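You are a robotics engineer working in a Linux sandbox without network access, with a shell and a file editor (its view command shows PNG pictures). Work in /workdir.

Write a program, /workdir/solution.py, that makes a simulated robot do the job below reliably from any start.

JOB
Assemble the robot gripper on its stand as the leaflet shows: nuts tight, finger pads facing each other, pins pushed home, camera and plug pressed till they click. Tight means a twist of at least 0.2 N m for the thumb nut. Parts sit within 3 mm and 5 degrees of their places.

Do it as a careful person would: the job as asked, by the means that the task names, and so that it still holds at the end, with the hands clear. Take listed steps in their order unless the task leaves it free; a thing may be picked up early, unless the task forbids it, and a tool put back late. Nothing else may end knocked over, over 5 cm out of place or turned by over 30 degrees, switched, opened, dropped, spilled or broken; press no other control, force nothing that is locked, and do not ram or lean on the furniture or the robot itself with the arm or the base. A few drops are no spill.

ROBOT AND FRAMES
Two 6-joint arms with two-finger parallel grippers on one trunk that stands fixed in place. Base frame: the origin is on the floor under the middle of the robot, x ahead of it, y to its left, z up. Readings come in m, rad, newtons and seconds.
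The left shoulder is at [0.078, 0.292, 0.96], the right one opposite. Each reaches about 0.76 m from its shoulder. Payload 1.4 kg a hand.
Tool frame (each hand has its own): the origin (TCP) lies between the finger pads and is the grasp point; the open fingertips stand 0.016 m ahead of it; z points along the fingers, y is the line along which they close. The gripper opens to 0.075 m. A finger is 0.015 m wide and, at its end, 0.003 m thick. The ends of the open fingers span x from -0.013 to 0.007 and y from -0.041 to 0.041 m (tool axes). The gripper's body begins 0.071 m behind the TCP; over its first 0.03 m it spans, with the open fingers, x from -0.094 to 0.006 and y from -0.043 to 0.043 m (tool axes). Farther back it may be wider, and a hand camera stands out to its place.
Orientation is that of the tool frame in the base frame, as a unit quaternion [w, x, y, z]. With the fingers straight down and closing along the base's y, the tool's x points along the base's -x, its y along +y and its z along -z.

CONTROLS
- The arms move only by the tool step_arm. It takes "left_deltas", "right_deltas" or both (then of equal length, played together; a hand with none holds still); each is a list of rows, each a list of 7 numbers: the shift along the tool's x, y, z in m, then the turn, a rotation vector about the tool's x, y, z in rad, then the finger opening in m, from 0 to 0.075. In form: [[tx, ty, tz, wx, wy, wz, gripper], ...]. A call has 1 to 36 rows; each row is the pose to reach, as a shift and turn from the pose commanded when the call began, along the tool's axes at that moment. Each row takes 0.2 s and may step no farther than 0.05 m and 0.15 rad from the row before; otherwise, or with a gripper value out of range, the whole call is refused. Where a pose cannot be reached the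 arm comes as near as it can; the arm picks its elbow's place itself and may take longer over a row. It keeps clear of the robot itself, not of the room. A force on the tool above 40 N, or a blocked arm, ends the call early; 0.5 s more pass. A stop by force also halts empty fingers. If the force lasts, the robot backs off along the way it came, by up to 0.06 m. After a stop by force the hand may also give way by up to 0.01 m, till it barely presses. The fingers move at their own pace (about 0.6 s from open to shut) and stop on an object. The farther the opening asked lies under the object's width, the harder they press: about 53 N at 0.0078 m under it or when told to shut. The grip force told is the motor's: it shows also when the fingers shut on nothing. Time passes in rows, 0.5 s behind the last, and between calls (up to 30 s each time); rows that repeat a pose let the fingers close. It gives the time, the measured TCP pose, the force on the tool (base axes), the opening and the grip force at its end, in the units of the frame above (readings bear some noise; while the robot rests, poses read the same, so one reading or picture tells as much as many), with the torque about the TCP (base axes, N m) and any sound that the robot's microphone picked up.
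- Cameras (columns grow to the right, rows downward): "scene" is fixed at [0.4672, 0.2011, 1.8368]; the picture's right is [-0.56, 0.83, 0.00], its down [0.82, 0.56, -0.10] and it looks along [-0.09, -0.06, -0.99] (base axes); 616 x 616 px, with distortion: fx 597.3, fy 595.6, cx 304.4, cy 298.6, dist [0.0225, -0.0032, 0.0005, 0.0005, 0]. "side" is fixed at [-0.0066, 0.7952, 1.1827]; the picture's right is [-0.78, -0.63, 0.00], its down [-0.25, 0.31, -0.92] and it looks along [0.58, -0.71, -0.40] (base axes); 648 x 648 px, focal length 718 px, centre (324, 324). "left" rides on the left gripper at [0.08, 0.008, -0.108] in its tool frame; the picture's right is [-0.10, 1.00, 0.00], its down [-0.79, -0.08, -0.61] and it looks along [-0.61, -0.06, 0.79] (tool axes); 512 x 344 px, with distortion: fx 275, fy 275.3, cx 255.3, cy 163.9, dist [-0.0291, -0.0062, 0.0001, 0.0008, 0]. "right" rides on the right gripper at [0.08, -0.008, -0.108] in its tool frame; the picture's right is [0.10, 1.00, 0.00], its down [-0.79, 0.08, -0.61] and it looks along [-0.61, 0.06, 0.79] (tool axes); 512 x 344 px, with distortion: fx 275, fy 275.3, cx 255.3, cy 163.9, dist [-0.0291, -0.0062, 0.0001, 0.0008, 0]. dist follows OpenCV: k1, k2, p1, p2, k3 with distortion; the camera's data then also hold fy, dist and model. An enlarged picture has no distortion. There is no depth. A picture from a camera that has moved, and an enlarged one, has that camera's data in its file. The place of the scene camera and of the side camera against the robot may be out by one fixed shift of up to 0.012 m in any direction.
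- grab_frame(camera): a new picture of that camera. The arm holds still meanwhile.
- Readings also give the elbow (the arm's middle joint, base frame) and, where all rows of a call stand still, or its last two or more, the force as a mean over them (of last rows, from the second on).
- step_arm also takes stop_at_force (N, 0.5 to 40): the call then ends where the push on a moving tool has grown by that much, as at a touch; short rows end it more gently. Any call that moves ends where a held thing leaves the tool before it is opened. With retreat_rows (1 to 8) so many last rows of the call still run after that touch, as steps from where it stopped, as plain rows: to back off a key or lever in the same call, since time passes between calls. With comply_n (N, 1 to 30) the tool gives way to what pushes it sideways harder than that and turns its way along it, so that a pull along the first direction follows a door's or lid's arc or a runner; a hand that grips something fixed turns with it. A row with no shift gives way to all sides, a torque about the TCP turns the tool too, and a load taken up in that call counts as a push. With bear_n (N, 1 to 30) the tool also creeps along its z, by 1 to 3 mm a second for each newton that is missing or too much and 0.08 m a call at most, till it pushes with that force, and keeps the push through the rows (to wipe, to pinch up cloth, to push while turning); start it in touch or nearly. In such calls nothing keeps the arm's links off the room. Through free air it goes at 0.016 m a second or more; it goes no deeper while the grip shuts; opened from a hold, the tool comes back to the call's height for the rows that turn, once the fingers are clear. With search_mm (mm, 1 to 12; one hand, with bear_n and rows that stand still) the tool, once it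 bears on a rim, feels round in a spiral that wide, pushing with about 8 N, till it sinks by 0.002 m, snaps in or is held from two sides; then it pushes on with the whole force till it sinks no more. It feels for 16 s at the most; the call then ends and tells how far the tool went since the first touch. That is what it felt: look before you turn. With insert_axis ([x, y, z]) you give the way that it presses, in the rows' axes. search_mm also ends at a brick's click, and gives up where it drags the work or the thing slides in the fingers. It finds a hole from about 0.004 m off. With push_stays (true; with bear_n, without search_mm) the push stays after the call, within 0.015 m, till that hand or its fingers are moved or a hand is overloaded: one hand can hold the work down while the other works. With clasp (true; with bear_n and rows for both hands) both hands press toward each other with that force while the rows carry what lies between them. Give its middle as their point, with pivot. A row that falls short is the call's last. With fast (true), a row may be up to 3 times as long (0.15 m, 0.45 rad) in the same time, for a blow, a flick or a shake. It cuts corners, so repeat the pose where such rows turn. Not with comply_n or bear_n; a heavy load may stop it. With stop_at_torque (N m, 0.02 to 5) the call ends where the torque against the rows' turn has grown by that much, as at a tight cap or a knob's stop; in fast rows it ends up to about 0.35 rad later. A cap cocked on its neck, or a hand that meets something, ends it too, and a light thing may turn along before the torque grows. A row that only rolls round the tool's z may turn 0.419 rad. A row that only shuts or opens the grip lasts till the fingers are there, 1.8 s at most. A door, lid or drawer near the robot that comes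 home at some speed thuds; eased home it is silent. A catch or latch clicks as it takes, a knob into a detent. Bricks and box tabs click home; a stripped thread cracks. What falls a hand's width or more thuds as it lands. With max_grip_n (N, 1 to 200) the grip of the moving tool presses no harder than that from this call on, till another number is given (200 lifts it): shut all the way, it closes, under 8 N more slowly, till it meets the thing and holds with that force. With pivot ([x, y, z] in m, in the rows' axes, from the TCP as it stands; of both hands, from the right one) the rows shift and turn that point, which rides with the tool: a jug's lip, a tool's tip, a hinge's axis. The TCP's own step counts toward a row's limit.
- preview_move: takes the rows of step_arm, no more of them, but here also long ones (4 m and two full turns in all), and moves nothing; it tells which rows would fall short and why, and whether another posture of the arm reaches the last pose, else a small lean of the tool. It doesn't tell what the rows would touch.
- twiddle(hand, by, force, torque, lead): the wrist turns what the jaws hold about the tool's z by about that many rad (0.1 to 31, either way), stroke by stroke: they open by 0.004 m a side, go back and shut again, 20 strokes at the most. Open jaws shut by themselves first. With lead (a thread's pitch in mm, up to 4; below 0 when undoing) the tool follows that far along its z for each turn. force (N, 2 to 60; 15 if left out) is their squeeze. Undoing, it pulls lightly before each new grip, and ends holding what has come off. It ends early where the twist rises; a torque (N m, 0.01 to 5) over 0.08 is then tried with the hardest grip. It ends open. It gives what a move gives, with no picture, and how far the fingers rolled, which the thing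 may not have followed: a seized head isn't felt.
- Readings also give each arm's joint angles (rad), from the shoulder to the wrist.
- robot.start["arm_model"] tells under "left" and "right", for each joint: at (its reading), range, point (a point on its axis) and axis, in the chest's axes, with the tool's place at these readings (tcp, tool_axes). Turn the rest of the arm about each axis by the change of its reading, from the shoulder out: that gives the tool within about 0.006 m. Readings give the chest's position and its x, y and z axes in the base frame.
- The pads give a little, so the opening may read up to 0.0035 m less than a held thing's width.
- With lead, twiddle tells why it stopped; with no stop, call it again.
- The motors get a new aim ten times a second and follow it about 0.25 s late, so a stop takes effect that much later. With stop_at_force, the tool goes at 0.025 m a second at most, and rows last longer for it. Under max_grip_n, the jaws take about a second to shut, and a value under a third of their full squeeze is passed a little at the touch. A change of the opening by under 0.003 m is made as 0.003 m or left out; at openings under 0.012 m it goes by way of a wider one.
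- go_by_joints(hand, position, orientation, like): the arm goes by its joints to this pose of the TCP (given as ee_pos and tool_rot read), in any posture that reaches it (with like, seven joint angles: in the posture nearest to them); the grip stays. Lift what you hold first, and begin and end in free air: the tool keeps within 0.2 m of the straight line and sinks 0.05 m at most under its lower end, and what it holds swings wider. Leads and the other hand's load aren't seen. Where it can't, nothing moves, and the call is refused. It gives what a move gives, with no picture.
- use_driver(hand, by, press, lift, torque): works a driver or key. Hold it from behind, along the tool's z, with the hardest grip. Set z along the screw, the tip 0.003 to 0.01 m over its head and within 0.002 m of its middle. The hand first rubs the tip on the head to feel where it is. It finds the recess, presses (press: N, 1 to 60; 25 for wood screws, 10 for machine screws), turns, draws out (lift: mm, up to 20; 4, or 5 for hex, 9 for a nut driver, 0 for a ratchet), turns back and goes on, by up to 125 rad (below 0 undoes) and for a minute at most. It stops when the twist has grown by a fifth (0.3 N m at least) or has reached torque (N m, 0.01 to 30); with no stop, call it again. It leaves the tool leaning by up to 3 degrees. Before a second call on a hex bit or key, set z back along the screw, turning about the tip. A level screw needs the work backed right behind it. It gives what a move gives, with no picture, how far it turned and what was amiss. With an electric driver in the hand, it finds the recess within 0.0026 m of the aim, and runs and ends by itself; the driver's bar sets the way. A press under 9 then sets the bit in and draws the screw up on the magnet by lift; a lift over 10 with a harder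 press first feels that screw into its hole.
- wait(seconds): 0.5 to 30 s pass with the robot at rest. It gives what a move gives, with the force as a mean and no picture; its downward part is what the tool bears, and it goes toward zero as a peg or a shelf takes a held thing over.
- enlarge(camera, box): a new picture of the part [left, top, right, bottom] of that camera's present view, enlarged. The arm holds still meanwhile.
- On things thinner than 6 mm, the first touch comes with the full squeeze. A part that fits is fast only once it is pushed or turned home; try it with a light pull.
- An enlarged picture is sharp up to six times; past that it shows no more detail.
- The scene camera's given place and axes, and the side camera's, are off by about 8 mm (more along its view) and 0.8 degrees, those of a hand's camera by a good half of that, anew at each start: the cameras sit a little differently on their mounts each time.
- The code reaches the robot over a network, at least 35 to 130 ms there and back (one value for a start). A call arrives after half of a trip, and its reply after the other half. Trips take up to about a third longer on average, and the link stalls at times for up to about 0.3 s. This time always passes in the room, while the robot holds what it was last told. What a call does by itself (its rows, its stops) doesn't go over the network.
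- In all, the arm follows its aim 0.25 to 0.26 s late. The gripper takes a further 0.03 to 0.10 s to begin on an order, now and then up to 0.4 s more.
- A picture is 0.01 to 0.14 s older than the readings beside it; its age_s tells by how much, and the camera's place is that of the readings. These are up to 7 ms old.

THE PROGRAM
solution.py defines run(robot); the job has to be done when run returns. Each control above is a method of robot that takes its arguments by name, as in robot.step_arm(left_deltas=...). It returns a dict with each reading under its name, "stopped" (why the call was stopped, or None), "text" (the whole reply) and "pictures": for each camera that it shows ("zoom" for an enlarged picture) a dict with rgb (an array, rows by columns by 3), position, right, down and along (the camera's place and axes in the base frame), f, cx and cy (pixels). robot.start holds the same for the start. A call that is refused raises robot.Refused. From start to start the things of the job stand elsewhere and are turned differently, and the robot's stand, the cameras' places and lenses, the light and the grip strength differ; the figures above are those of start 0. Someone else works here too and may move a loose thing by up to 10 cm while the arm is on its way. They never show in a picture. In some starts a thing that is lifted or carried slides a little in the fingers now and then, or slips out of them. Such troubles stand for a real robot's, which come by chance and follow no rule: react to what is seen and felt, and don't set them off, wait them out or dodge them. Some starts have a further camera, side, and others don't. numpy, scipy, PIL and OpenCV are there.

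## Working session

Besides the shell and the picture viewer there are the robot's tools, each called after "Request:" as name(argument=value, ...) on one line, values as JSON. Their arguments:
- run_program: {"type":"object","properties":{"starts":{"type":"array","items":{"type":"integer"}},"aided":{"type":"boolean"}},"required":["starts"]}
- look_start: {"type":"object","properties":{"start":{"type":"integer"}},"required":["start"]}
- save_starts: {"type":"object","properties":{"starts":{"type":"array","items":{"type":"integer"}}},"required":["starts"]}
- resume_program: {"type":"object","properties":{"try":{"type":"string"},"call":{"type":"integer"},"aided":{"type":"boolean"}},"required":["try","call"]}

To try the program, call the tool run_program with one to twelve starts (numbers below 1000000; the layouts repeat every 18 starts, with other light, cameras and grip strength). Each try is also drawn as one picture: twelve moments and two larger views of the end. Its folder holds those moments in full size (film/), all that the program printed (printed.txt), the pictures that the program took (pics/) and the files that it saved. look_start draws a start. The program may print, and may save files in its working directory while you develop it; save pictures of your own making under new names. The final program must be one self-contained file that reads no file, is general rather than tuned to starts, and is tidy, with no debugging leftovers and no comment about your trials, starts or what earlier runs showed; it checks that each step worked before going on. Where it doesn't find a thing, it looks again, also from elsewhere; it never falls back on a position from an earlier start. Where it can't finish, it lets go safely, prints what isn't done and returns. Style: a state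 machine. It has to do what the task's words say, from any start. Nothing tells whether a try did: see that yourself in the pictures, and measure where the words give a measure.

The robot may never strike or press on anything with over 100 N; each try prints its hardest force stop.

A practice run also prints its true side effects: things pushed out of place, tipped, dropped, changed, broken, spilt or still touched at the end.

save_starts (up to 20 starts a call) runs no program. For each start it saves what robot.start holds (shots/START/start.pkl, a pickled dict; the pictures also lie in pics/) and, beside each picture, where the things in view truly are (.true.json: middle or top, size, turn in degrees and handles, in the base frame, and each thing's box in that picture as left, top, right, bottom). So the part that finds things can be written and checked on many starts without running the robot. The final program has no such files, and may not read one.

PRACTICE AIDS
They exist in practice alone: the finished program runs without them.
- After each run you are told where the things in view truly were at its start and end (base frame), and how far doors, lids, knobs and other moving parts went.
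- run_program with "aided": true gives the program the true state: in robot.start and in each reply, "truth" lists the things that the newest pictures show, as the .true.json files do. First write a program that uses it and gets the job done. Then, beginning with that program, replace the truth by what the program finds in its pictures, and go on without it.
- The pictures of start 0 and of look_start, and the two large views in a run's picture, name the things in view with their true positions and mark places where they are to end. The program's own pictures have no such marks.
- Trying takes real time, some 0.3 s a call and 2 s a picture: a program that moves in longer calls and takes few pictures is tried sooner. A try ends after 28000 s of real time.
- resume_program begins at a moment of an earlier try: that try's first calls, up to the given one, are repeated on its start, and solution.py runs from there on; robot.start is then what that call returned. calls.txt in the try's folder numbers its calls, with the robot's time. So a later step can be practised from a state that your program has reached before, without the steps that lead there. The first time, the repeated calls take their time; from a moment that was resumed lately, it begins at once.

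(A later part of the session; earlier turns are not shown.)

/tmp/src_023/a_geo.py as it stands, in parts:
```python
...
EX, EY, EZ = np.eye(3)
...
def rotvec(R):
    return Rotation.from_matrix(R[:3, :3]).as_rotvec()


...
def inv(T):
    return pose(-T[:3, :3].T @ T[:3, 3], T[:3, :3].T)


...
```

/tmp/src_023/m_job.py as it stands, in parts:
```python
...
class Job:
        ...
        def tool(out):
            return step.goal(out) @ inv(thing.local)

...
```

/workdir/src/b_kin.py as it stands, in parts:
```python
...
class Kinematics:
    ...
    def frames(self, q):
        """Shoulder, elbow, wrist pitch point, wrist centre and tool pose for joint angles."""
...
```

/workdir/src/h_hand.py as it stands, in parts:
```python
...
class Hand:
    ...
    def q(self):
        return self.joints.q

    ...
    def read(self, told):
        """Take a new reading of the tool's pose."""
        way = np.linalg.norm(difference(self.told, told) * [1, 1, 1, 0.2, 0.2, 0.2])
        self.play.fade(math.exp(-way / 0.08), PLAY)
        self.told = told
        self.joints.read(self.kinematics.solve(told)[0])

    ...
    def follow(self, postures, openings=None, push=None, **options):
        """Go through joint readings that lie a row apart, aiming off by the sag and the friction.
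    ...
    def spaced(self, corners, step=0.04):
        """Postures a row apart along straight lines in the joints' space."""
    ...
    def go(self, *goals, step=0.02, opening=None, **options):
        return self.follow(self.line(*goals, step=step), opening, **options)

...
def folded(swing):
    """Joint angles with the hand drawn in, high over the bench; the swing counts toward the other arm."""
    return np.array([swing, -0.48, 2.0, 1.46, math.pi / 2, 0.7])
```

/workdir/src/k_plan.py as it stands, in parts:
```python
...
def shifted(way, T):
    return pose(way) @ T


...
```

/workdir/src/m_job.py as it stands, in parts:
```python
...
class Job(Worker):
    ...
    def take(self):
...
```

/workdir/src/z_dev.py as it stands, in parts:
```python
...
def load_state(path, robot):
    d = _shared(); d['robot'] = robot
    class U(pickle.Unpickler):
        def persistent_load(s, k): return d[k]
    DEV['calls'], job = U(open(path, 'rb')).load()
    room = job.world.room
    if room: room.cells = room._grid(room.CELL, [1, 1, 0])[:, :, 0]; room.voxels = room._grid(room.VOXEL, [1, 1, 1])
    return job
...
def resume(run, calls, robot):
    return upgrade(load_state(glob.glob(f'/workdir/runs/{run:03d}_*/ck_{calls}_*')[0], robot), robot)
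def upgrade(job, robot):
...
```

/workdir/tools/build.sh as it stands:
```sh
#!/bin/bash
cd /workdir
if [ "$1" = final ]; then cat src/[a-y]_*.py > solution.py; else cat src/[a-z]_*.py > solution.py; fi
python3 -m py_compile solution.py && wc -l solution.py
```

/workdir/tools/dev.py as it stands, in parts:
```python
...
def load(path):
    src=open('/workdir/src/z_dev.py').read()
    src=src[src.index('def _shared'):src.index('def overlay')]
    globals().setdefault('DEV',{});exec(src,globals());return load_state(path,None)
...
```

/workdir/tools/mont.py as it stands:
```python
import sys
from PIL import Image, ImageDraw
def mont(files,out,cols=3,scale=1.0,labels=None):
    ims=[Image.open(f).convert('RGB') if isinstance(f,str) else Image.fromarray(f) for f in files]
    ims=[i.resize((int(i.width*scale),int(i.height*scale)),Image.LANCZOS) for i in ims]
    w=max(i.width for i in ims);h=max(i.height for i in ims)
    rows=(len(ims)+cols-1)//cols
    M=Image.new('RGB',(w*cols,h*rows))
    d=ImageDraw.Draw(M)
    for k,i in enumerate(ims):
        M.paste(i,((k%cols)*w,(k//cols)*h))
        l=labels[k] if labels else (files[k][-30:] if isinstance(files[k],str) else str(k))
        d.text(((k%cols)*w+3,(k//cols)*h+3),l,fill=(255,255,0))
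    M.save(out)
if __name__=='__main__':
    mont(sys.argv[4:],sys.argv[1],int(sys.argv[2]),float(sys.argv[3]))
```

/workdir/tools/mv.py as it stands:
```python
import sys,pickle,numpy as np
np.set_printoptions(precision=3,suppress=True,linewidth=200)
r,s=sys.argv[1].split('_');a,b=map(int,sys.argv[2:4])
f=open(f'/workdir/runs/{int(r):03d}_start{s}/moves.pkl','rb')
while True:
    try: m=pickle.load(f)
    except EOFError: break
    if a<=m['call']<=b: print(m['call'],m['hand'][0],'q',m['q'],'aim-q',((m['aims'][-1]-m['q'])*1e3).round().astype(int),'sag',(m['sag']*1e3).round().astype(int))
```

```bash
cd /workdir; ls runs/036_start45 | head -30; ls runs/036_start45/film; python3 tools/mv.py 36_45 184 222; cat tools/dev.py
```

```text
calls.txt
ck_167_choose.pkl
ck_280_end.pkl
film
film.png
log.txt
moves.pkl
ov
pics
printed.txt
solution.py
00_0s.png
01_7s.png
02_22s.png
03_34s.png
04_45s.png
05_62s.png
06_85s.png
07_104s.png
08_116s.png
09_129s.png
10_152s.png
11_163s.png
184 r q [0.413 1.08  1.006 0.711 1.534 0.013] aim-q [  1   1  14 -23   1  -1] sag [-2 -2  4 -4 -4 -4]
185 r q [0.415 1.158 0.968 0.662 1.536 0.012] aim-q [ 0  8 -9 -4 -1  1] sag [ -1  -5  15 -17  -3  -4]
186 r q [0.412 1.166 0.951 0.672 1.531 0.012] aim-q [ -1  15 -15   0  -3   3] sag [-2 -1  2 -8 -4 -2]
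187 r q [0.415 1.17  0.941 0.681 1.533 0.014] aim-q [  1  15 -10  -7   2   1] sag [-1  2 -3 -6 -2 -1]
188 r q [0.411 1.174 0.935 0.674 1.533 0.015] aim-q [ 2 13 -6 -8  4  1] sag [-1  4 -5 -7 -2 -1]
189 r q [0.416 1.172 0.939 0.672 1.538 0.013] aim-q [ 0 15 -2  2  0  0] sag [ 0  5 -4 -6 -1 -2]
190 r q [0.413 1.173 0.933 0.675 1.535 0.016] aim-q [-2 15 -3  0 -6  0] sag [-1  6 -4 -4 -2 -1]
191 r q [0.414 1.174 0.934 0.676 1.536 0.01 ] aim-q [-2 16  4  0 -7 -1] sag [ 0  7 -3 -4 -2 -2]
192 r q [0.411 1.177 0.928 0.681 1.533 0.01 ] aim-q [-1 13 11 -5 -5  6] sag [-1  8 -1 -3 -3  0]
193 r q [0.416 1.177 0.926 0.685 1.539 0.015] aim-q [ -1   6  17 -16  -4   4] sag [ 0  7  3 -5 -2  1]
194 r q [0.411 1.173 0.937 0.675 1.535 0.015] aim-q [-2  3 11 -9 -8  1] sag [-1  7  7 -8 -4  1]
195 r q [0.412 1.178 0.927 0.683 1.531 0.012] aim-q [  2  11  21 -10  -4   1] sag [ 0  8  8 -7 -4  1]
196 r q [0.416 1.173 0.933 0.678 1.538 0.017] aim-q [ -1   1  19 -13  -3   2] sag [  0   6  12 -10  -3   2]
197 r q [0.412 1.166 0.95  0.659 1.533 0.017] aim-q [-3 18  4  5 -6 -5] sag [ -1   7  13 -10  -4   1]
198 r q [0.408 1.166 0.949 0.66  1.534 0.015] aim-q [ 2 18  6 -1 -7 -2] sag [-1 11  9 -3 -4 -1]
199 r q [0.406 1.159 0.927 0.719 1.531 0.012] aim-q [  0 -42  -9  33  -4   0] sag [-1 11  9 -3 -4 -1]
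200 r q [0.404 1.146 0.961 0.626 1.536 0.028] aim-q [ 233 -649 1079 -255 -298 -925] sag [  0 -17  -1  17  -2   1]
201 r q [0.404 1.122 0.976 0.652 1.534 0.026] aim-q [ -1  14 -15 -11   2   3] sag [  0 -17  -1  17  -2   1]
202 r q [0.406 1.074 0.961 0.728 1.527 0.022] aim-q [  1   1  -6 -17   9   5] sag [  0 -17  -1  17  -2   1]
204 r q [ 0.635  0.47   2.011  0.493  1.242 -0.898] aim-q [   6   44   18 -126    8    6] sag [ 0 -6 -1  1  1  2]
207 r q [ 0.649  0.571  2.067  0.343  1.261 -0.89 ] aim-q [   2   65  -13 -113   14   14] sag [  3  37  15 -60  11   8]
208 r q [ 0.639  0.606  2.022  0.346  1.258 -0.885] aim-q [   1   52   -4 -116   14   12] sag [  0  58 -16 -60  10  11]
209 r q [ 0.644  0.592  2.042  0.336  1.263 -0.89 ] aim-q [   5   46  -12 -106   13   10] sag [  1  52  -9 -60  12  10]
210 r q [ 0.645  0.592  2.035  0.34   1.262 -0.884] aim-q [   5   50  -14 -110    6   11] sag [  2  52 -12 -60  10  12]
211 r q [ 0.644  0.587  2.056  0.382  1.261 -0.89 ] aim-q [   6   48   -9 -105    9   17] sag [  3  37  15 -60  11   8]
212 r q [ 0.641  0.528  2.064  0.492  1.259 -0.898] aim-q [   5   47   -6 -115   10   17] sag [  3  37  15 -60  11   8]
214 r q [ 0.646  0.521  2.017  0.45   1.264 -0.888] aim-q [   6   40    2 -127   13   15] sag [  5  45   7 -60  12  12]
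217 r q [ 0.642  0.582  2.052  0.354  1.264 -0.89 ] aim-q [   5   63  -10 -119   13   13] sag [  4  46   6 -60  10  12]
218 r q [ 0.647  0.593  2.034  0.345  1.263 -0.885] aim-q [   7   61  -14 -111   11   16] sag [  6  55 -10 -60  10  15]
219 r q [ 0.645  0.594  2.032  0.352  1.265 -0.887] aim-q [   3   57  -11 -117   12   11] sag [  6  54 -10 -60  10  14]
220 r q [ 0.642  0.593  2.031  0.35   1.258 -0.888] aim-q [   7   51   -3 -116   11   12] sag [  6  54  -9 -60   9  14]
221 r q [ 0.643  0.594  2.041  0.399  1.258 -0.89 ] aim-q [   6   50   -7 -112   11   14] sag [  4  46   6 -60  10  12]
222 r q [ 0.643  0.549  2.038  0.503  1.259 -0.888] aim-q [   4   42   -4 -109   10   11] sag [  4  46   6 -60  10  12]
import pickle,sys,time,json,glob
sys.path.insert(0,'/workdir/tools')
from mont import mont
for _f in sorted(glob.glob('/workdir/src/[a-y]_*.py')): exec(compile(open(_f).read(),_f,'exec'))
np.set_printoptions(precision=3,suppress=True,linewidth=200)
def draw(pic,fits,scale=1,gamma=0.7):
    im=cv2.resize((255*(pic.raw/255.)**gamma).astype(np.uint8),None,fx=scale,fy=scale,interpolation=cv2.INTER_CUBIC)
    for f in fits:
        s,M=f.sight,f.M
        if not len(s.X): continue
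        uv,n=s.project(M)
        w=s.misses(M,1.5)[1] if s.found is not None else np.ones(len(uv))
        for p,ww,k in zip(uv,w,s.kind):
            q=np.round((p+0.5)*scale-0.5).astype(int)
            if 0<=q[0]<im.shape[1]-1 and 0<=q[1]<im.shape[0]-1:
                im[q[1]:q[1]+2,q[0]:q[0]+2]=((0,255,0) if k!=CREASE else (0,255,255)) if ww>0.3 else (255,0,255)
    return im
class Fake:
    """scene camera from stored tiles"""
    def __init__(s,n):
        s.start,s.z=pickle.load(open(f'/workdir/data/s{n}.pkl','rb'));s.full=s.z[0][3];s.count=0
        s.f=s.full['f']*4;s.c=np.array([s.full['cx'],s.full['cy']])*4+100;s.m=np.zeros((2664,2664,3),np.uint8)
        for e in s.z:
            if e[1]=='tile':
                p=e[3];k=s.f/p['f'];A=np.array([[k,0,s.c[0]-.5-k*(p['cx']-.5)],[0,k,s.c[1]-.5-k*(p['cy']-.5)]])
                cv2.warpAffine(cv2.copyMakeBorder(p['rgb'],6,6,6,6,cv2.BORDER_REPLICATE),A-np.array([[0,0,6*k],[0,0,6*k]]),(2664,2664),s.t(),cv2.INTER_CUBIC)
                w=cv2.warpAffine(np.full((628,628),255,np.uint8),A-np.array([[0,0,6*k],[0,0,6*k]]),(2664,2664))
                w2=cv2.warpAffine(np.full((616,616),255,np.uint8),A,(2664,2664))
                mk=((w==255)&(s.m.max(2)==0))|(w2==255);s.m[mk]=s._t[mk]
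    def t(s):
        s._t=np.zeros_like(s.m);return s._t
    def grab_frame(s,camera): return {'pictures':{camera:s.full}}
    def enlarge(s,camera,box):
        s.count+=1
        k=616/(box[2]-box[0])/4;c=(np.array([s.full['cx'],s.full['cy']])-box[:2])*k*4
        A=np.array([[k,0,c[0]-.5-k*(s.c[0]-.5)],[0,k,c[1]-.5-k*(s.c[1]-.5)]])
        p={kk:s.full[kk] for kk in('position','right','down','along')};p.update(f=s.f*k,cx=c[0],cy=c[1],rgb=cv2.warpAffine(s.m,A,(616,616),flags=cv2.INTER_CUBIC))
        return {'pictures':{'zoom':p}}
def truth(n):
    T=[]
    for f in glob.glob(f'/workdir/shots/{n%18}/pics/*.true.json'):
        j=json.load(open(f));j=j if isinstance(j,list) else j.get('things',j)
        for t in j:
            if not any(t['name']==u['name'] and np.allclose(t['centre'],u['centre'],atol=.003) for u in T): T.append(t)
    return T
import io
def load(path):
    src=open('/workdir/src/z_dev.py').read()
    src=src[src.index('def _shared'):src.index('def overlay')]
    globals().setdefault('DEV',{});exec(src,globals());return load_state(path,None)
def room_pic(w):
    r=w.room;r._build();tb,tp=r.maps;low,high=r.low,r.high
    h=((tp[:,:,:r.air.shape[2]]==0)*np.arange(1,r.air.shape[2]+1)).max(2)
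    h=cv2.resize(h.astype(np.uint8),r.floor.shape[::-1],interpolation=cv2.INTER_NEAREST)
    im=np.zeros(r.floor.shape+(3,),np.uint8);im[r.floor]=(60,110,70);im[tb<=0]=(200,200,200)
    im[h>0]=cv2.applyColorMap((h*9).astype(np.uint8),cv2.COLORMAP_JET)[...,::-1][h>0]
    f=lambda X:((X[...,:2]-r.LOW[:2])/r.CELL).astype(int)
    for t in w.things:
        a=f(apply(inv(r.T)@t.T,t.shape.cloud)).clip(0,np.array(im.shape[:2])-1);im[a[:,0],a[:,1]]=(255,255,0) if t.trust>0.1 else (255,0,255)
    a,b=f(low),f(high);cv2.rectangle(im,(int(a[1]),int(a[0])),(int(b[1]),int(b[0])),(255,255,255))
    return np.ascontiguousarray(im.transpose(1,0,2)[::-1])
def why(p,k):
    place,hand,grasp,T=p.entries[k];w=p.world;h=w.hands[hand];g=p.grasps
    poses=p.places[place].tool_poses(T,g.pose[grasp],g.back[grasp]);q,room=h.reach(poses)
    X,r=h.balls(q,g.width[grasp]+2*GAP,at=poses);c=w.clearance(X,r,p.thing)
    flat=X.reshape(-1,3);R=np.tile(r,len(X));who=[((t.shape.distance(apply(inv(t.T),flat))-R).min(),t.kind.name) for t in w.things if t is not p.thing]+[((w.room.distances(flat)[0]-R).min(),'room')]
    return f'   pl{place} {h.name} cost {p.cost[k]:.1f} g {g.cost[grasp]:.1f} z {poses[0,:3,2].round(2)} room {room.min():.2f} hard {c[0].min()*1e3:.1f} {min(who)[1]} pile {c[1].min()*1e3:.1f} top {c[2].min()*1e3:.1f}'
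def why_all(p):
    for pl in (0,1):
        ids=np.array([k for k,e in enumerate(p.entries) if e[0]==pl],int)
        if len(ids):
            un=ids[~p.checked[ids]]
            for k in range(0,len(un),50): p._check(un[k:k+50])
            print('  n',len(ids),'ok',(p.cost[ids]<20).sum(),why(p,ids[p.cost[ids].argmin()]))
        else: print('  none',pl)
```

```bash
cd /workdir; grep -E '^\[(199|200|201|202|204|207|208)\|' runs/036_start45/log.txt | grep -v 'fit#' | cut -c1-520; head -c 1500 runs/036_start45/printed.txt; sed -n 198,206p runs/036_start45/calls.txt | cut -c1-300
```

```text
[199|190]    mv r 5 [-17.   -0.1 -38.7   0.   -0.7   0.    0. ]  F [-2.9, -1.5, -9.1] M [0.09, -0.17, 0.0] o 24.4 52.4  
[199|190] STATE carry
[199|190] STATE set_down
[199|190] route 4 98.5
[200|191]    mv r 18 [184.4  97.3 -66.6 -23.4  -0.3 -62.5   0. ]  F [1.2, 0.4, -1.5] M [0.05, -0.05, -0.02] o 24.4 51.9 STOP stopped in row 5 (right hand): the force on the tool passed its limit at 40 N (the readings are from after the stop); the commanded pose is now the measured one stops so far: 1, the hardest at 40 N
[200|191] MISHAP stopped in row 5 (right hand): the force on the tool passed its limit at 40 N (the readings are from after the stop); the commanded pose is now the measured one
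[200|191] STATE recover
[201|192]    mv r 3 [-0.7  0.2 -4.9  0.   0.2  0.   0. ]  F [8.98, 4.74, -3.14] M [-0.04, 0.09, -0.09] o 24.4 52.4  stops so far: 1, the hardest at 40 N
[202|193]    mv r 2 [ -7.9   2.8 -29.3  -0.1   0.3  -0.2   0. ]  F [2.3, 0.4, -2.1] M [0.03, -0.05, 0.01] o 24.4 52.3  stops so far: 1, the hardest at 40 N
[202|193] STATE carry
[204|197]    mv r 15 [191.8  94.3 -61.9 -24.7   2.2 -62.9   0. ]  F [-2.9, -2.2, 0.2] M [-0.04, 0.08, -0.02] o 24.4 52.3  stops so far: 1, the hardest at 40 N
[207|199]    mv r 3 [18.4  1.7 40.1  0.3  1.5  0.6  0. ]  F [-0.3, 0.5, 0.9] M [0.0, 0.04, 0.03] o 24.4 52.1  stops so far: 1, the hardest at 40 N
[208|200]    mv r 2 [ -3.7 -11.1   1.8   0.7  -0.7   0.5   0. ]  F [2.0, 1.1, -1.4] M [-0.08, 0.07, -0.03] o 24.4 52.3  stops so far: 1, the hardest at 40 N
Not done: the spacer plate is not fitted.
Not done: the camera bracket is not fitted.
Not done: the gripper body is not fitted.
Not done: the thumb nut is not fitted.
Not done: the thumb nut is not fitted.
Not done: the padded finger is not fitted.
Not done: the padded finger is not fitted.
Not done: the lock pin is not fitted.
Not done: the lock pin is not fitted.
Not done: the wrist camera is not fitted.
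Not done: the link plug is not fitted.
198 94.0 s step_arm
199 95.6 s step_arm
200 97.4 s step_arm
201 98.6 s step_arm
202 99.6 s step_arm
203 99.7 s enlarge
204 103.8 s step_arm
205 103.9 s enlarge
206 104.0 s enlarge
```

View /workdir/runs/036_start45/film.png

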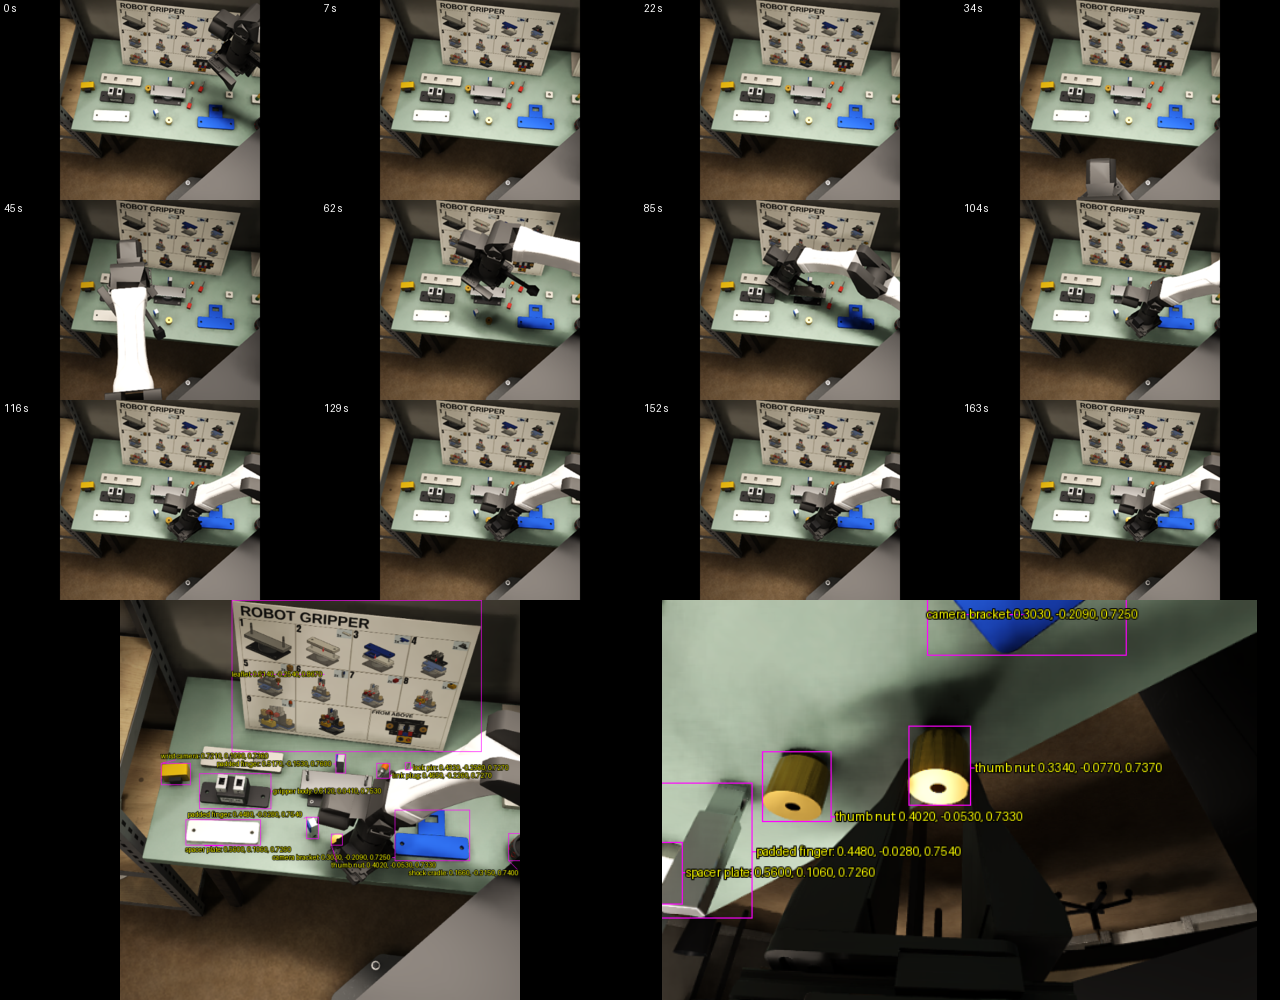

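```bash
cd /workdir; export OMP_NUM_THREADS=1; cat > /tmp/a.py <<'E'
exec(open('/workdir/tools/dev.py').read())
def log(*a): pass
job=load('runs/036_start45/ck_280_end.pkl');h=job.world.hands[1];K=h.kinematics
print(K.range.T)
f=open('runs/036_start45/moves.pkl','rb')
while True:
    try: m=pickle.load(f)
    except EOFError: break
    if 197<=m['call']<=214 or m['call']>272:
        A=K.frames(m['aims'][-1])[-1];Q=K.frames(m['q'])[-1]
        print(m['call'],'pos',Q[:3,3],'dpos',((Q-A)[:3,3]*1e3).round(1),'drot',(rotvec(Q@inv(A))*1e3).round(0), 'minq3', m['aims'][:,3].min().round(2), 'maxq2', m['aims'][:,2].max().round(2))
E
python3 /tmp/a.py; grep -h "allow a turn" -r runs/036_start45/*.txt | head -2; grep -c STOP runs/036_start*/log.txt
```

```text
[[-2.583 -1.536  0.391 -1.536  0.035 -2.059]
 [ 1.25   2.059  3.054  1.536  3.107  2.059]]
197 pos [ 0.56  -0.074  0.748] dpos [ 5.5  3.1 10.7] drot [  7. -26.  -5.] minq3 0.66 maxq2 0.95
198 pos [ 0.561 -0.076  0.748] dpos [ 5.8  0.4 10.9] drot [  4. -23.  -5.] minq3 0.66 maxq2 0.96
199 pos [ 0.556 -0.079  0.756] dpos [ -2.5  -1.9 -23.4] drot [-11.  16.  -2.] minq3 0.68 maxq2 0.95
200 pos [ 0.569 -0.075  0.757] dpos [229.6  -8.5 -25. ] drot [   18.    20. -1185.] minq3 0.37 maxq2 2.04
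201 pos [ 0.564 -0.077  0.764] dpos [-4.5 -1.3  2.2] drot [-4. 12.  4.] minq3 0.64 maxq2 0.96
202 pos [ 0.558 -0.077  0.79 ] dpos [-5.3 -1.4 -1.7] drot [-3. 21.  7.] minq3 0.69 maxq2 0.96
204 pos [ 0.33  -0.075  0.795] dpos [-12.   -9.9  16.2] drot [-32.  54.   1.] minq3 0.37 maxq2 2.03
207 pos [ 0.324 -0.077  0.752] dpos [-15.4 -10.2  17.6] drot [-25.  52.  13.] minq3 0.23 maxq2 2.05
208 pos [ 0.335 -0.073  0.749] dpos [-15.8  -9.7  14.8] drot [-30.  59.  13.] minq3 0.23 maxq2 2.03
209 pos [ 0.332 -0.074  0.75 ] dpos [-16.4 -12.5  11.2] drot [-33.  61.   7.] minq3 0.23 maxq2 2.03
210 pos [ 0.333 -0.072  0.752] dpos [-16.5 -13.9  12. ] drot [-40.  58.   7.] minq3 0.23 maxq2 2.02
211 pos [ 0.318 -0.083  0.749] dpos [-14.  -11.8  13.4] drot [-32.  52.  11.] minq3 0.28 maxq2 2.05
212 pos [ 0.305 -0.095  0.766] dpos [-16.1 -12.8  14.2] drot [-35.  60.  12.] minq3 0.35 maxq2 2.06
214 pos [ 0.329 -0.075  0.777] dpos [-17.3 -13.5  11.7] drot [-41.  70.  11.] minq3 0.32 maxq2 2.04
274 pos [ 0.332 -0.07   0.779] dpos [-16.   -9.8  11.5] drot [-36.  65.  12.] minq3 0.36 maxq2 2.01
277 pos [ 0.329 -0.079  0.753] dpos [-15.5 -10.2  16.7] drot [-26.  53.  12.] minq3 0.27 maxq2 2.01
278 pos [ 0.331 -0.073  0.752] dpos [-16.9 -13.1  14.8] drot [-32.  60.   8.] minq3 0.27 maxq2 1.99
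279 pos [ 0.333 -0.072  0.754] dpos [-16.9 -13.   13.8] drot [-36.  62.   6.] minq3 0.27 maxq2 1.99
280 pos [ 0.333 -0.072  0.754] dpos [-15.7 -10.8  14.1] drot [-34.  56.  11.] minq3 0.27 maxq2 2.0
runs/036_start38/log.txt:5
runs/036_start40/log.txt:3
runs/036_start42/log.txt:3
runs/036_start43/log.txt:5
runs/036_start45/log.txt:1
runs/036_start52/log.txt:3
```

```bash
cd /workdir; ls runs/036_start45/ov | awk -F_ '$2>=178 && $2<=204' | tr '\n' ' '; cat tools/ov.py | head -20; cat src/e_parts.py
```

```text
0087_180_right_jaws.jpg 0088_181_right_stand0.jpg 0089_182_right_tray4.jpg 0090_183_right_nut8.jpg 0091_203_right_nut8.jpg import sys,glob
sys.path.insert(0,'/workdir/tools')
from mont import mont
r,_,s=sys.argv[1].partition("_");d=sorted(glob.glob(f"/workdir/runs/{int(r):03d}_start{s or chr(42)}"))[0]
fs=[glob.glob(f'{d}/ov/{int(n):04d}_*')[0] for n in sys.argv[4:]]
mont(fs,'/workdir/v/a.png',int(sys.argv[2]),float(sys.argv[3]),[f.split('/')[-1][:-4] for f in fs])


# ---------------------------------------------------------------- the parts

BENCH = 0.72
FRONT = rot(EX * math.pi / 2)


class Kind:
    """One kind of part: its shape, the axes that can point up at rest, and where it can be gripped.

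    `spin` tells how many turns about its z leave it looking the same (0: it is round). A grip is the closing
    axis, the width there (mm), the middle of the grip (mm) and how much less it is liked.
    """

    def __init__(self, name, shape, colour, count, spin, rests, rare_rests=(), grips=(), set_downs=()):
        self.name, self.shape, self.colour, self.count, self.spin = name, shape, colour, count, spin
        self.rests, self.rare_rests, self.grips = list(rests), list(rare_rests), list(grips)
        self.set_downs = list(set_downs or rests)
        low, high = shape.cloud.min(0), shape.cloud.max(0)
        self.middle, self.size = (low + high) / 2, high - low
        self.radius = np.linalg.norm(self.size) / 2

    def resting(self, up, yaw, spot):
        """The pose on the bench with the axis `up` upward and the middle over `spot`."""
        tip = np.cross(up, EZ)
        R = rot(EZ * yaw) @ rot(unit(tip) * math.acos(up[2]) if tip.any() else EX * math.acos(up[2]))
        middle = R @ self.middle
        return pose([spot[0] - middle[0], spot[1] - middle[1], BENCH - (self.shape.cloud @ R[2]).min()], R)

    def twins(self):
        """The turns about its z that change nothing."""
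        count = self.spin or 24
        return [turned(EZ * 2 * math.pi * k / count) for k in range(count)]


PLATE = dict(ends=(0.3, 1), creases=(0, 1, 0))


def stand_shape():
    shape = Shape(1.5).box((110, 80, 6), (0, 0, 3), BLACK, fillet=0.8, ends=(0.5, 1))
    for x, y in ((1, 1), (1, -1), (-1, 1), (-1, -1)):
        shape.hole(7.5, (46.2 * x, 31 * y, 6.2), METAL, dark_inside=False)
    shape.rod(57.5, 6, 25, BLACK, ends=(0, 0.5))
    shape.box((140, 43.8, 9.8), (0, 0, 36.9), METAL, fillet=0.6, ends=(0.6, 1), creases=(0, 0.6, 0))
    for x in (-57, 57):
        shape.rod(5.8, 41.8, 83.7, METAL, at=(x, 0), fillet=1.2, ends=(0, 1))
    return shape


def spacer_shape():
    shape = Shape(1.5).box((140, 44, 12), (0, 0, 6), WHITE, 6.4, 0.4, **PLATE)
    return shape.hole(6, (-57, 0, 11.2), WHITE).hole(6, (57, 0, 11.2), WHITE)


def bracket_shape():
    shape = Shape(1.5).box((140, 44, 10), (0, 0, 5), BLUE, 6.4, 0.6, ends=(0.6, 1), creases=(0, 0.4, 0))
    shape.hole(7.6, (-57, 0, 10), BLUE).hole(7.6, (57, 0, 10), BLUE)
    shape.box((51.4, 54.7, 10), (0, -48.35, 5), BLUE, ends=(0.6, 1), creases=(0, 0.4, 0))
    return shape.mark((26, 16), (0, -56, 10), BLUE)


def body_shape():
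    shape = Shape(1.5).box((140, 44, 7.7), (0, 0, 3.85), BLACK, 6.2, 0.6)
    shape.hole(7.4, (-57, 0, 7.7), BLACK).hole(7.4, (57, 0, 7.7), BLACK)
    shape.box((57.6, 44, 42), (0, 0, 25), BLACK, fillet=3.8, ends=(0, 1))
    shape.patch((44.6, 20.7), (0, -22.1, 26.6), WHITE, FRONT).patch((44.6, 20.7), (0, 22.1, 26.6), WHITE, FRONT.T)
    for x in (-17, 17):
        shape.box((20.1, 29.9, 20), (x, 0, 56), METAL, fillet=0.3, creases=(0, 0.4, 0.3))
        shape.mark((10.4, 14.6), (x, 0, 66), METAL)
        shape.hole(4.8, (x, -15, 57.1), METAL, R=FRONT).hole(4.8, (x, 15, 57.1), METAL, R=FRONT.T)
    return shape


def nut_shape():
    shape = Shape().rod(20, 0, 5, BRASS, ends=(0.5, 0))
    return shape.rod(25.8, 5, 26, BRASS, ends=(0.5, 1), creases=(0, 0.6, 0)).hole(6.6, (0, 0, 26), BRASS)


def finger_shape():
    shape = Shape().box((9.8, 14, 20), (0, 0, 10), METAL, fillet=0.6, ends=(1, 0), creases=(0.2, 0, 0.2))
    shape.hole(5.8, (0, -7, 10), METAL, R=FRONT).hole(5.8, (0, 7, 10), METAL, R=FRONT.T)
    shape.box((13.8, 18.1, 48.4), (0, 0, 44.2), METAL, fillet=1.2, creases=(0.1, 0.5, 0.2))
    return shape.box((4, 16.3, 27), (7.9, 0, 53.5), BLUE, fillet=0.8)


def pin_shape():
    return Shape().box((15, 15, 22), (0, 0, 41), RED, fillet=2.5).rod(5, 0, 30, METAL, fillet=0.8, ends=(1, 0))


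def camera_shape():
    shape = Shape().box((24.2, 14.2, 9), (0, 0, -4.5), BLACK, fillet=1.0, ends=(1, 0))
    shape.box((52.1, 32.1, 26), (0, 0, 13), YELLOW, 4, 1.2).hole(12.2, (15, 0, 26), YELLOW)
    return shape.rod(20, 26, 30.8, BLACK, at=(-11, 0), fillet=0.6)


def plug_shape():
    shape = Shape().rod(9.9, 0, 8.5, METAL, fillet=0.8, ends=(1, 0)).rod(14.8, 8.5, 19.4, METAL, fillet=0.3)
    return shape.rod(14.2, 19.4, 32.9, ORANGE, fillet=3.2, ends=(0, 1))


def tray_shape():
    shape = Shape(1.5).box((170, 44, 12), (0, 0, 6), WHITE, 4, 0.6, **PLATE).mark((26, 16), (36, 0, 12), WHITE)
    return shape.mark((11.5, 15.5), (-66, 0, 12), WHITE).mark((11.5, 15.5), (-22, 0, 12), WHITE)


def holder_shape():
    return Shape().box((28, 28, 10), (0, 0, 5), WHITE, 4, **PLATE).hole(10.7, (0, 0, 10), WHITE)


STAND = Kind("stand", stand_shape(), METAL, 1, 2, [EZ])
TRAY = Kind("tray", tray_shape(), WHITE, 1, 1, [EZ])
HOLDER = Kind("holder", holder_shape(), WHITE, 1, 4, [EZ])
SPACER = Kind("spacer plate", spacer_shape(), WHITE, 1, 2, [EZ], [EY], [(EY, 44, (0, 0, 6), 0), (EY, 44, (25, 0, 6), 0.5)])
BRACKET = Kind("camera bracket", bracket_shape(), BLUE, 1, 1, [EZ], [],
               [(EY, 44, (x, 0, 5), abs(x) / 15 - 2.6) for x in (-47, -40, 40, 47)] + [(EX, 52, (0, y, 5), 0.5) for y in (-38, -45)])
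BODY = Kind("gripper body", body_shape(), BLACK, 1, 2, [EZ], [EY],
            [(EY, 44, (0, 0, 34), 0), (EX, 58, (0, 0, 34), 0.2)])
NUT = Kind("thumb nut", nut_shape(), BRASS, 2, 0, [EZ], [-EZ, EY], [(EX, 26, (0, 0, 16), 0)])
FINGER = Kind("padded finger", finger_shape(), BLUE, 2, 1, [EZ, EY, -EY, EX], [-EZ, -EX],
              [(EY, 18, (0, 0, 56), 0), (EX, 17, (1.5, 0, 57), 0.2)], [EZ, EY, -EY])
PIN = Kind("lock pin", pin_shape(), RED, 2, 4, [EY], [-EZ], [(EX, 15, (0, 0, 43), 0)])
CAMERA = Kind("wrist camera", camera_shape(), YELLOW, 1, 1, [EY, -EY], [EZ, EX, -EX],
              [(EX, 52, (0, 0, 13), 0), (EY, 32, (0, 0, 14), 0)], [EY, -EY, EZ])
PLUG = Kind("link plug", plug_shape(), ORANGE, 1, 0, [EY], [EZ, -EZ],
            [(EX, 14.5, (0, 0, 22), 0), (EZ, 33, (0, 0, 16.5), 4)], [EY, EZ])
LOOKALIKES = [[BRACKET], [BODY], [TRAY, SPACER], [CAMERA], [PIN], [HOLDER, NUT], [PLUG], [FINGER]]
```

```bash
cd /workdir; python3 tools/ov.py 36_45 2 1.2 88 89 90 91; cat src/j_world.py
```

```text
# ---------------------------------------------------------------- seeing and keeping clear

class Thing(Frame):
    """A part or a fixture. `trust` adds up how well the pictures bore it out."""

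    def __init__(self, belief, kind, T):
        super().__init__(belief, None, T, spread(0.05, 0.05))
        self.kind, self.shape = kind, kind.shape
        self.fitted, self.trust = False, 0.0
        self.settled = self.explained = np.zeros(3)

    @property
    def middle(self):
        return apply(self.T, self.kind.middle)


def in_jaws(local, size):
    """The covariance of a held thing's pose, which the jaws fix only along the line in which they close."""
    A = adjoint(inv(local))
    return A @ spread([size, 0.25, size], [0.3, 1.2 * size, 0.3]) @ A.T


class Ghost:
    """The room that a part is going to take."""

    def __init__(self, kind, T):
        self.kind, self.shape, self.T, self.middle = kind, kind.shape, T, apply(T, kind.middle)


class Eye:
    """A camera. It keeps a few of its pictures until an arm moves."""

    def __init__(self, robot, name, frame, hand=None):
        self.robot, self.name, self.frame, self.hand = robot, name, frame, hand
        self.lens = Picture(robot.start["pictures"][name])
        self.table = self.lens.table
        self.kept, self.kept_at = [], None

    def box_round(self, uv):
        """The part of the view to enlarge so as to show some pixels; None if that is about the whole."""
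        size = self.lens.size
        low, high = uv.min(0).clip(0, size), uv.max(0).clip(0, size)
        share = max(((high - low + 12) / size).max(), 1 / 6)
        if share > 0.8:
            return None
        low = ((low + high - share * size) / 2).clip(0, size * (1 - share))
        return [int(v) for v in (*low, *np.minimum(low + share * size + 1, size))]

    def shoot(self, box):
        reply = self.robot.enlarge(camera=self.name, box=box) if box else self.robot.grab_frame(camera=self.name)
        picture = Picture(reply["pictures"]["zoom" if box else self.name])
        if self.hand:
            self.hand.read(picture.told @ inv(self.hand.mount))
        self.kept = self.kept[:1] + self.kept[1:][-3:] + [picture]
        return picture


class World:
    """What the robot knows, and its ways to learn more."""

    def __init__(self, robot):
        self.belief = Belief()
        self.hands = [Hand(robot, name, self.belief) for name in ("left", "right")]
        self.eyes = {hand: Eye(robot, hand.name, hand.camera, hand) for hand in self.hands}
        told = Picture(robot.start["pictures"]["scene"]).told
        self.scene = Eye(robot, "scene", Frame(self.belief, None, told, spread([9, 9, 15], 0.8)))
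        self.things, self.stand, self.room = [], None, None

    def blockers(self, eye, but=None):
        """The solids that may hide something from an eye, in its frame."""
        into = inv(eye.frame.T)
        solids = [solid for thing in self.things if thing is not but for solid in moved(thing.shape.solids, into @ thing.T)]
        if eye.hand:
            return solids + moved(GRIPPER.solids(eye.hand.opening)[3:], into @ eye.hand.tool.T)
        return solids + [solid for hand in self.hands for solid in moved(hand.solids(), into)]

    def picture(self, eye, X=None, margin=0.0):
        """A picture of the whole view, or one enlarged round the points X with a margin (m)."""
        moves = sum(hand.moves for hand in self.hands)
        if eye.kept_at != moves:
            eye.kept, eye.kept_at = [], moves
        box, C = None, eye.lens.ray(np.array([(0, 0), eye.lens.size - 1]))
        if X is not None:
            C = apply(inv(eye.frame.T), X)
            C = np.vstack([C + margin * np.array([1, 1, 0]), C - margin * np.array([1, 1, 0])])
            C = C[C[:, 2] > 0.02]
            uv = eye.lens.pixels(C)
            if not eye.lens.inside(uv).any():
                return None
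            box, C = eye.box_round(uv), C[eye.lens.inside(uv)]
        wanted = eye.lens.f * (eye.lens.size[0] / (box[2] - box[0]) if box else 1)
        for picture in eye.kept:
            if picture.f > 0.7 * wanted and picture.inside(picture.pixels(C), -1).all():
                return picture
        picture = eye.shoot(box)
        self._tint(eye, picture)
        return picture

    def _tint(self, eye, picture):
        """Read the bench top's tints where it should show."""
        camera = eye.frame.T
        uv = np.stack(np.meshgrid(*[np.linspace(5, n - 6, 26) for n in picture.size]), -1).reshape(-1, 2)
        spots = on_plane(picture, camera, uv, BENCH)
        X = apply(inv(camera), spots)
        bare = self.room.seen_bare(spots) if self.room else np.linalg.norm(spots[:, :2] - [0.45, 0], axis=1) < 0.35
        picture.table = eye.table
        picture.read_table(uv[bare][~hidden(X[bare], np.zeros(3), self.blockers(eye), None, 3 * MM)])
        eye.table = picture.table

    def fit(self, eye, frame, shape, blockers):
        """Fit a shape where it is believed to be, in a picture enlarged to suit."""
        margin = 3 * math.sqrt(np.linalg.eigvalsh(frame.doubt(eye.frame)[:3, :3])[-1]) + 3 * MM
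        picture = self.picture(eye, apply(frame.T, shape.rows[::5, :3]), margin)
        if picture is None:
            return None
        return Fit(picture, shape, frame.seen_from(eye.frame)[0], frame.doubt(eye.frame), blockers)

    def _hiding(self, eye, thing):
        """The solids in front of a thing, or None if too little of it can show."""
        M = thing.seen_from(eye.frame)[0]
        blockers = in_the_way(self.blockers(eye, thing), apply(M, thing.kind.middle), thing.kind.radius + 0.02)
        sight = Sight(eye.lens, thing.shape, M, blockers, 0.5)
        return blockers if len(sight.X) * sight.length > 0.8 * thing.kind.radius else None

    def take_bearings(self, eye):
        """Place a hand's camera roughly by where the things show in its whole view."""
        picture = self.picture(eye)
        for thing in sorted(self.things, key=lambda t: -t.kind.radius * (1 + (t.kind is BRACKET))):
            blockers = self._hiding(eye, thing)
            if blockers is not None:
                fit = Fit(picture, thing.shape, thing.seen_from(eye.frame)[0], thing.doubt(eye.frame), blockers)
                if fit.merit > 0.3 and fit.sight.framed > 0.6:
                    self.belief.learn(thing, eye.frame, fit.M, *fit.place_only())

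    def watch(self, eye, thing):
        """Look at a thing and learn from it. Returns how well it showed (0 to 1), or None if it can't show there."""
        blockers = self._hiding(eye, thing)
        fit = None if blockers is None else self.fit(eye, thing, thing.shape, blockers)
        if fit is None or not fit.shown:
            return None
        if fit.surprise > 25 and fit.merit > 0.35 and not thing.fitted and not thing.parent:
            thing.loosen(at_rest(thing.kind, thing.T, 4, 4, 1, 1))
            fit = self.fit(eye, thing, thing.shape, blockers)
        merit = fit.merit if fit.surprise < 30 else 0.0
        if merit > 0.35:
            self.belief.learn(thing, eye.frame, fit.M, fit.H, fit.g)
        thing.trust += (merit - 0.42) * min(fit.shown / (3 * thing.kind.radius), 1) * (1 if eye.hand else 0.3)
        return merit

    def examine(self, eye, thing):
        """Watch a loose thing, after trying whether it lies, or sits in the jaws, otherwise than believed."""
        kind, blockers = thing.kind, self._hiding(eye, thing)
        picture = None if blockers is None else self.picture(eye, apply(thing.T, thing.shape.cloud), 0.012)
        if picture is None:
            return None
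        if thing is eye.hand.held:
            thing.loosen(in_jaws(thing.local, 0.3))
        fit = Fit(picture, thing.shape, thing.seen_from(eye.frame)[0], thing.doubt(eye.frame), blockers)
        merit = fit.merit * (fit.surprise < 30)
        rival = None
        if thing is not eye.hand.held:
            rival = hunt(picture, eye.frame.T, kind, thing.middle, 15, self.blockers(eye, thing), True)
            if rival and rival.merit > max(merit + 0.07, 0.35):
                self.lay(thing, eye.frame.T @ rival.M)
        elif merit < 0.42:
            starts = [turned(EY * turn * DEG, EZ * 0.008) @ thing.local for turn in range(-20, 21, 4)]
            rival = max((Fit(picture, thing.shape, inv(eye.frame.local) @ local, in_jaws(local, 3), blockers)
                         for local in starts), key=lambda entry: entry.merit * entry.shown * (1 - 10 * apart(entry.M, fit.M)))
            if rival.merit > 0.35 and rival.merit * rival.shown > 1.35 * merit * fit.shown:
                thing.loosen(in_jaws(thing.local, 5))
                self.belief.learn(thing, eye.frame, rival.M, rival.H, rival.g)
        log('examine', kind.name, f'{fit.merit:.2f} sur {fit.surprise:.0f}', rival and f'{rival.merit:.2f} {off(fit.M, rival.M)}')
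        return self.watch(eye, thing)

    def watch_jaws(self, hand):
        """The jaws' outline tells how the camera sits on the hand."""
        fit = self.fit(self.eyes[hand], hand.tool, GRIPPER.outline(hand.opening), [])
        if fit.support > 0.4 and fit.surprise < 30:
            self.belief.learn(hand.tool, hand.camera, fit.M, fit.H, fit.g)
        return fit.support

    def candidates(self, eye, kinds, count, near=None, thorough=False, rise=0.0, but=None):
        """Resting things of some kinds that an eye sees and that are not known yet: (merit, kind, pose), best first."""
        whole, camera, found = self.picture(eye), eye.frame.T, []
        blockers = self.blockers(eye, but)

        def region(X):
            reach = np.min([np.linalg.norm((X - hand.kinematics.foot)[..., :2], axis=-1) for hand in self.hands], 0)
            return ((reach < 0.78) & (self.room.on_bench(X, 0.002) if self.room else X[..., 0] > 0.25)
                    & (near is None or np.linalg.norm((X - near)[..., :2], axis=-1) < 0.16))

        for kind in kinds:
            reach = max(0.6 * kind.radius, 0.015)
            spots = likely_spots(whole, camera, kind, region, rise)
            spots = spots[~hidden(apply(inv(camera), spots), np.zeros(3), blockers, None, 0.0)]
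            if self.room and len(spots):
                spots = spots[self.room.distances(spots)[0] > -0.025]
            for spot in spots[:count]:
                picture = self.picture(eye, spot[None], 1.2 * kind.radius + reach)
                fit = picture and hunt(picture, camera, kind, spot, reach / MM, blockers, thorough, rise)
                if fit and fit.merit > 0.33 and fit.shown > 1.2 * kind.radius:
                    found.append((fit.merit * math.sqrt(fit.sight.framed), kind, camera @ fit.M))
        found.sort(key=lambda entry: -entry[0])
        best, known = [], [(0, thing.kind, thing.T) for thing in self.things if thing is not but]
        for merit, kind, T in found:
            if not any(overlap(kind, T, other, U) for _, other, U in best + known):
                best.append((merit, kind, T))
        return best

    def lay(self, thing, T):
        """Believe no more than that a thing rests about at T: flat if that is nearly so, and maybe on another thing."""
        kind, flat = thing.kind, laid_flat(thing.kind, T)
        if apart(flat, T) > 3.5 * MM:
            return thing.reset(None, T, at_rest(kind, T, 15, 5, 5, 5))
        foot = apply(flat, kind.shape.cloud)
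        foot = foot[foot[:, 2] < BENCH + 2 * MM]
        borne = any(other.shape.distance(apply(inv(other.T), foot)).min() < 3 * MM
                    for other in self.things if other.kind.radius > kind.radius)
        return thing.reset(None, flat, at_rest(kind, flat, 15, 5, 6 if borne else 0.4, 0.5))

    def add(self, eye, kind, T):
        thing = Thing(self.belief, kind, T)
        self.lay(thing, T)
        self.things.append(thing)
        self.watch(eye, thing)
        thing.trust = min(thing.trust, 0.1)
        return thing

    def clearance(self, X, radii, but=None, within=0.03, ghosts=()):
        """For rows of balls: each row's least distance to hard things, to piles and to the bench top."""
        flat = X.reshape(-1, 3)
        hard, piles = self.room.distances(flat)
        hard = np.minimum(hard, to_trunk(flat))
        low, high = flat.min(0) - 0.09, flat.max(0) + 0.09
        reach = np.broadcast_to(radii, X.shape[:-1]).ravel() + within
        for thing in (*self.things, *ghosts):
            middle, radius = thing.middle, thing.kind.radius
            if thing is not but and (middle + radius > low).all() and (middle - radius < high).all():
                near = np.flatnonzero(((flat - middle) ** 2).sum(1) < (radius + reach) ** 2)
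                hard[near] = np.minimum(hard[near], thing.shape.distance(apply(inv(thing.T), flat[near])))
        return [(d.reshape(X.shape[:-1]) - radii).min(-1) for d in (hard, piles, flat[:, 2] - BENCH)]


def to_trunk(X):
    """How far points are from the slab that carries the arms and from the arms' feet."""
    x, y, z = X[:, 0], np.abs(X[:, 1]), X[:, 2]
    slab = np.maximum(np.maximum(x - 0.16, y - 0.45), z - 0.89)
    return np.minimum(slab, np.maximum(np.hypot(x - 0.06, y - 0.3) - 0.06, z - 0.99))


def overlap(kind, T, other, U):
    """Whether two things would take up the same room."""
    if kind.radius > other.radius:
        kind, T, other, U = other, U, kind, T
    X = apply(inv(U) @ T, kind.middle + 0.7 * (kind.shape.cloud - kind.middle))
    return (other.shape.distance(X) < 0).mean() > 0.1
```

View /workdir/v/a.png

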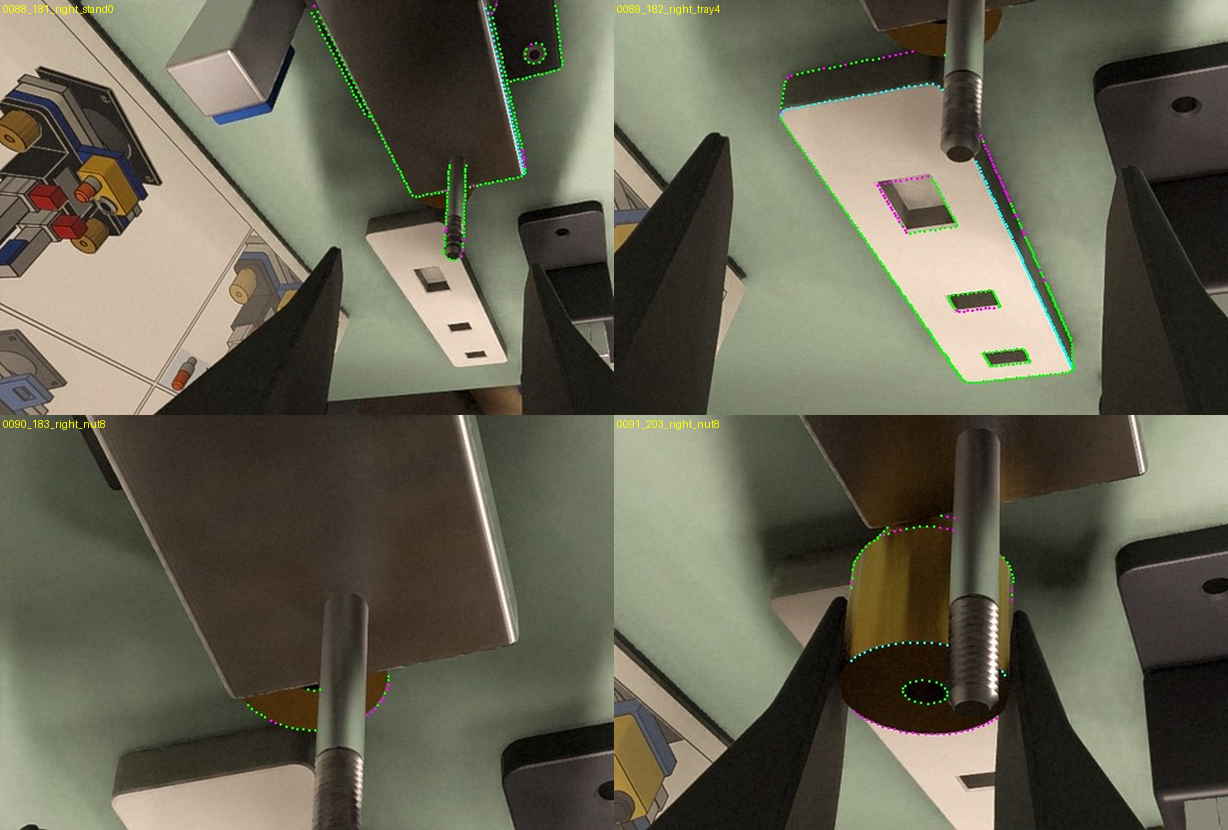

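```bash
cd /workdir; cat > exp.py <<'E'
job=resume(36,280,robot) if False else upgrade(load_state('/workdir/runs/036_start45/ck_280_end.pkl',robot),robot)
h=job.world.hands[1];K=h.kinematics
def show(t): print(t,'q',h.q,'aim-q',((h.aim-h.q)*1e3).round())
h.sag=np.zeros(6)
h.go(shifted(EZ*0.06,h.tool.T));show('up')
def anchor(q):
    T=K.frames(q)[-1];x,y,z,w=Rotation.from_matrix(T[:3,:3]).as_quat()
    t0=h.reply['time']
    r=robot.go_by_joints(hand='right',position=[float(v) for v in T[:3,3]],orientation=[float(v) for v in (w,x,y,z)],like=[float(v) for v in h.reply['right_joint angles']])
    print(r['time']-t0,[l for l in r['text'].split('\n') if not l.startswith(('left_','right_','time','chest'))])
    h.take(r);h.aim=q;h.sag=np.zeros(6)
anchor(h.q);show('anch')
for k in range(2):
    h.go(shifted(EZ*0.04,h.tool.T));show('up')
    h.go(shifted(-EZ*0.04,h.tool.T));show('down')
anchor(h.q);show('anch')
h.go(shifted(EZ*0.04,h.tool.T));show('up')
h.go(shifted(-EZ*0.04,h.tool.T));show('down')
anchor(h.q+0.01);show('anch')
h.follow(h.spaced([h.q,folded(h.q[0])]));show('fold')
h.follow(h.spaced([h.q,folded(-1)]));show('park')
E
tools/build.sh
```

```text
2733 solution.py
```

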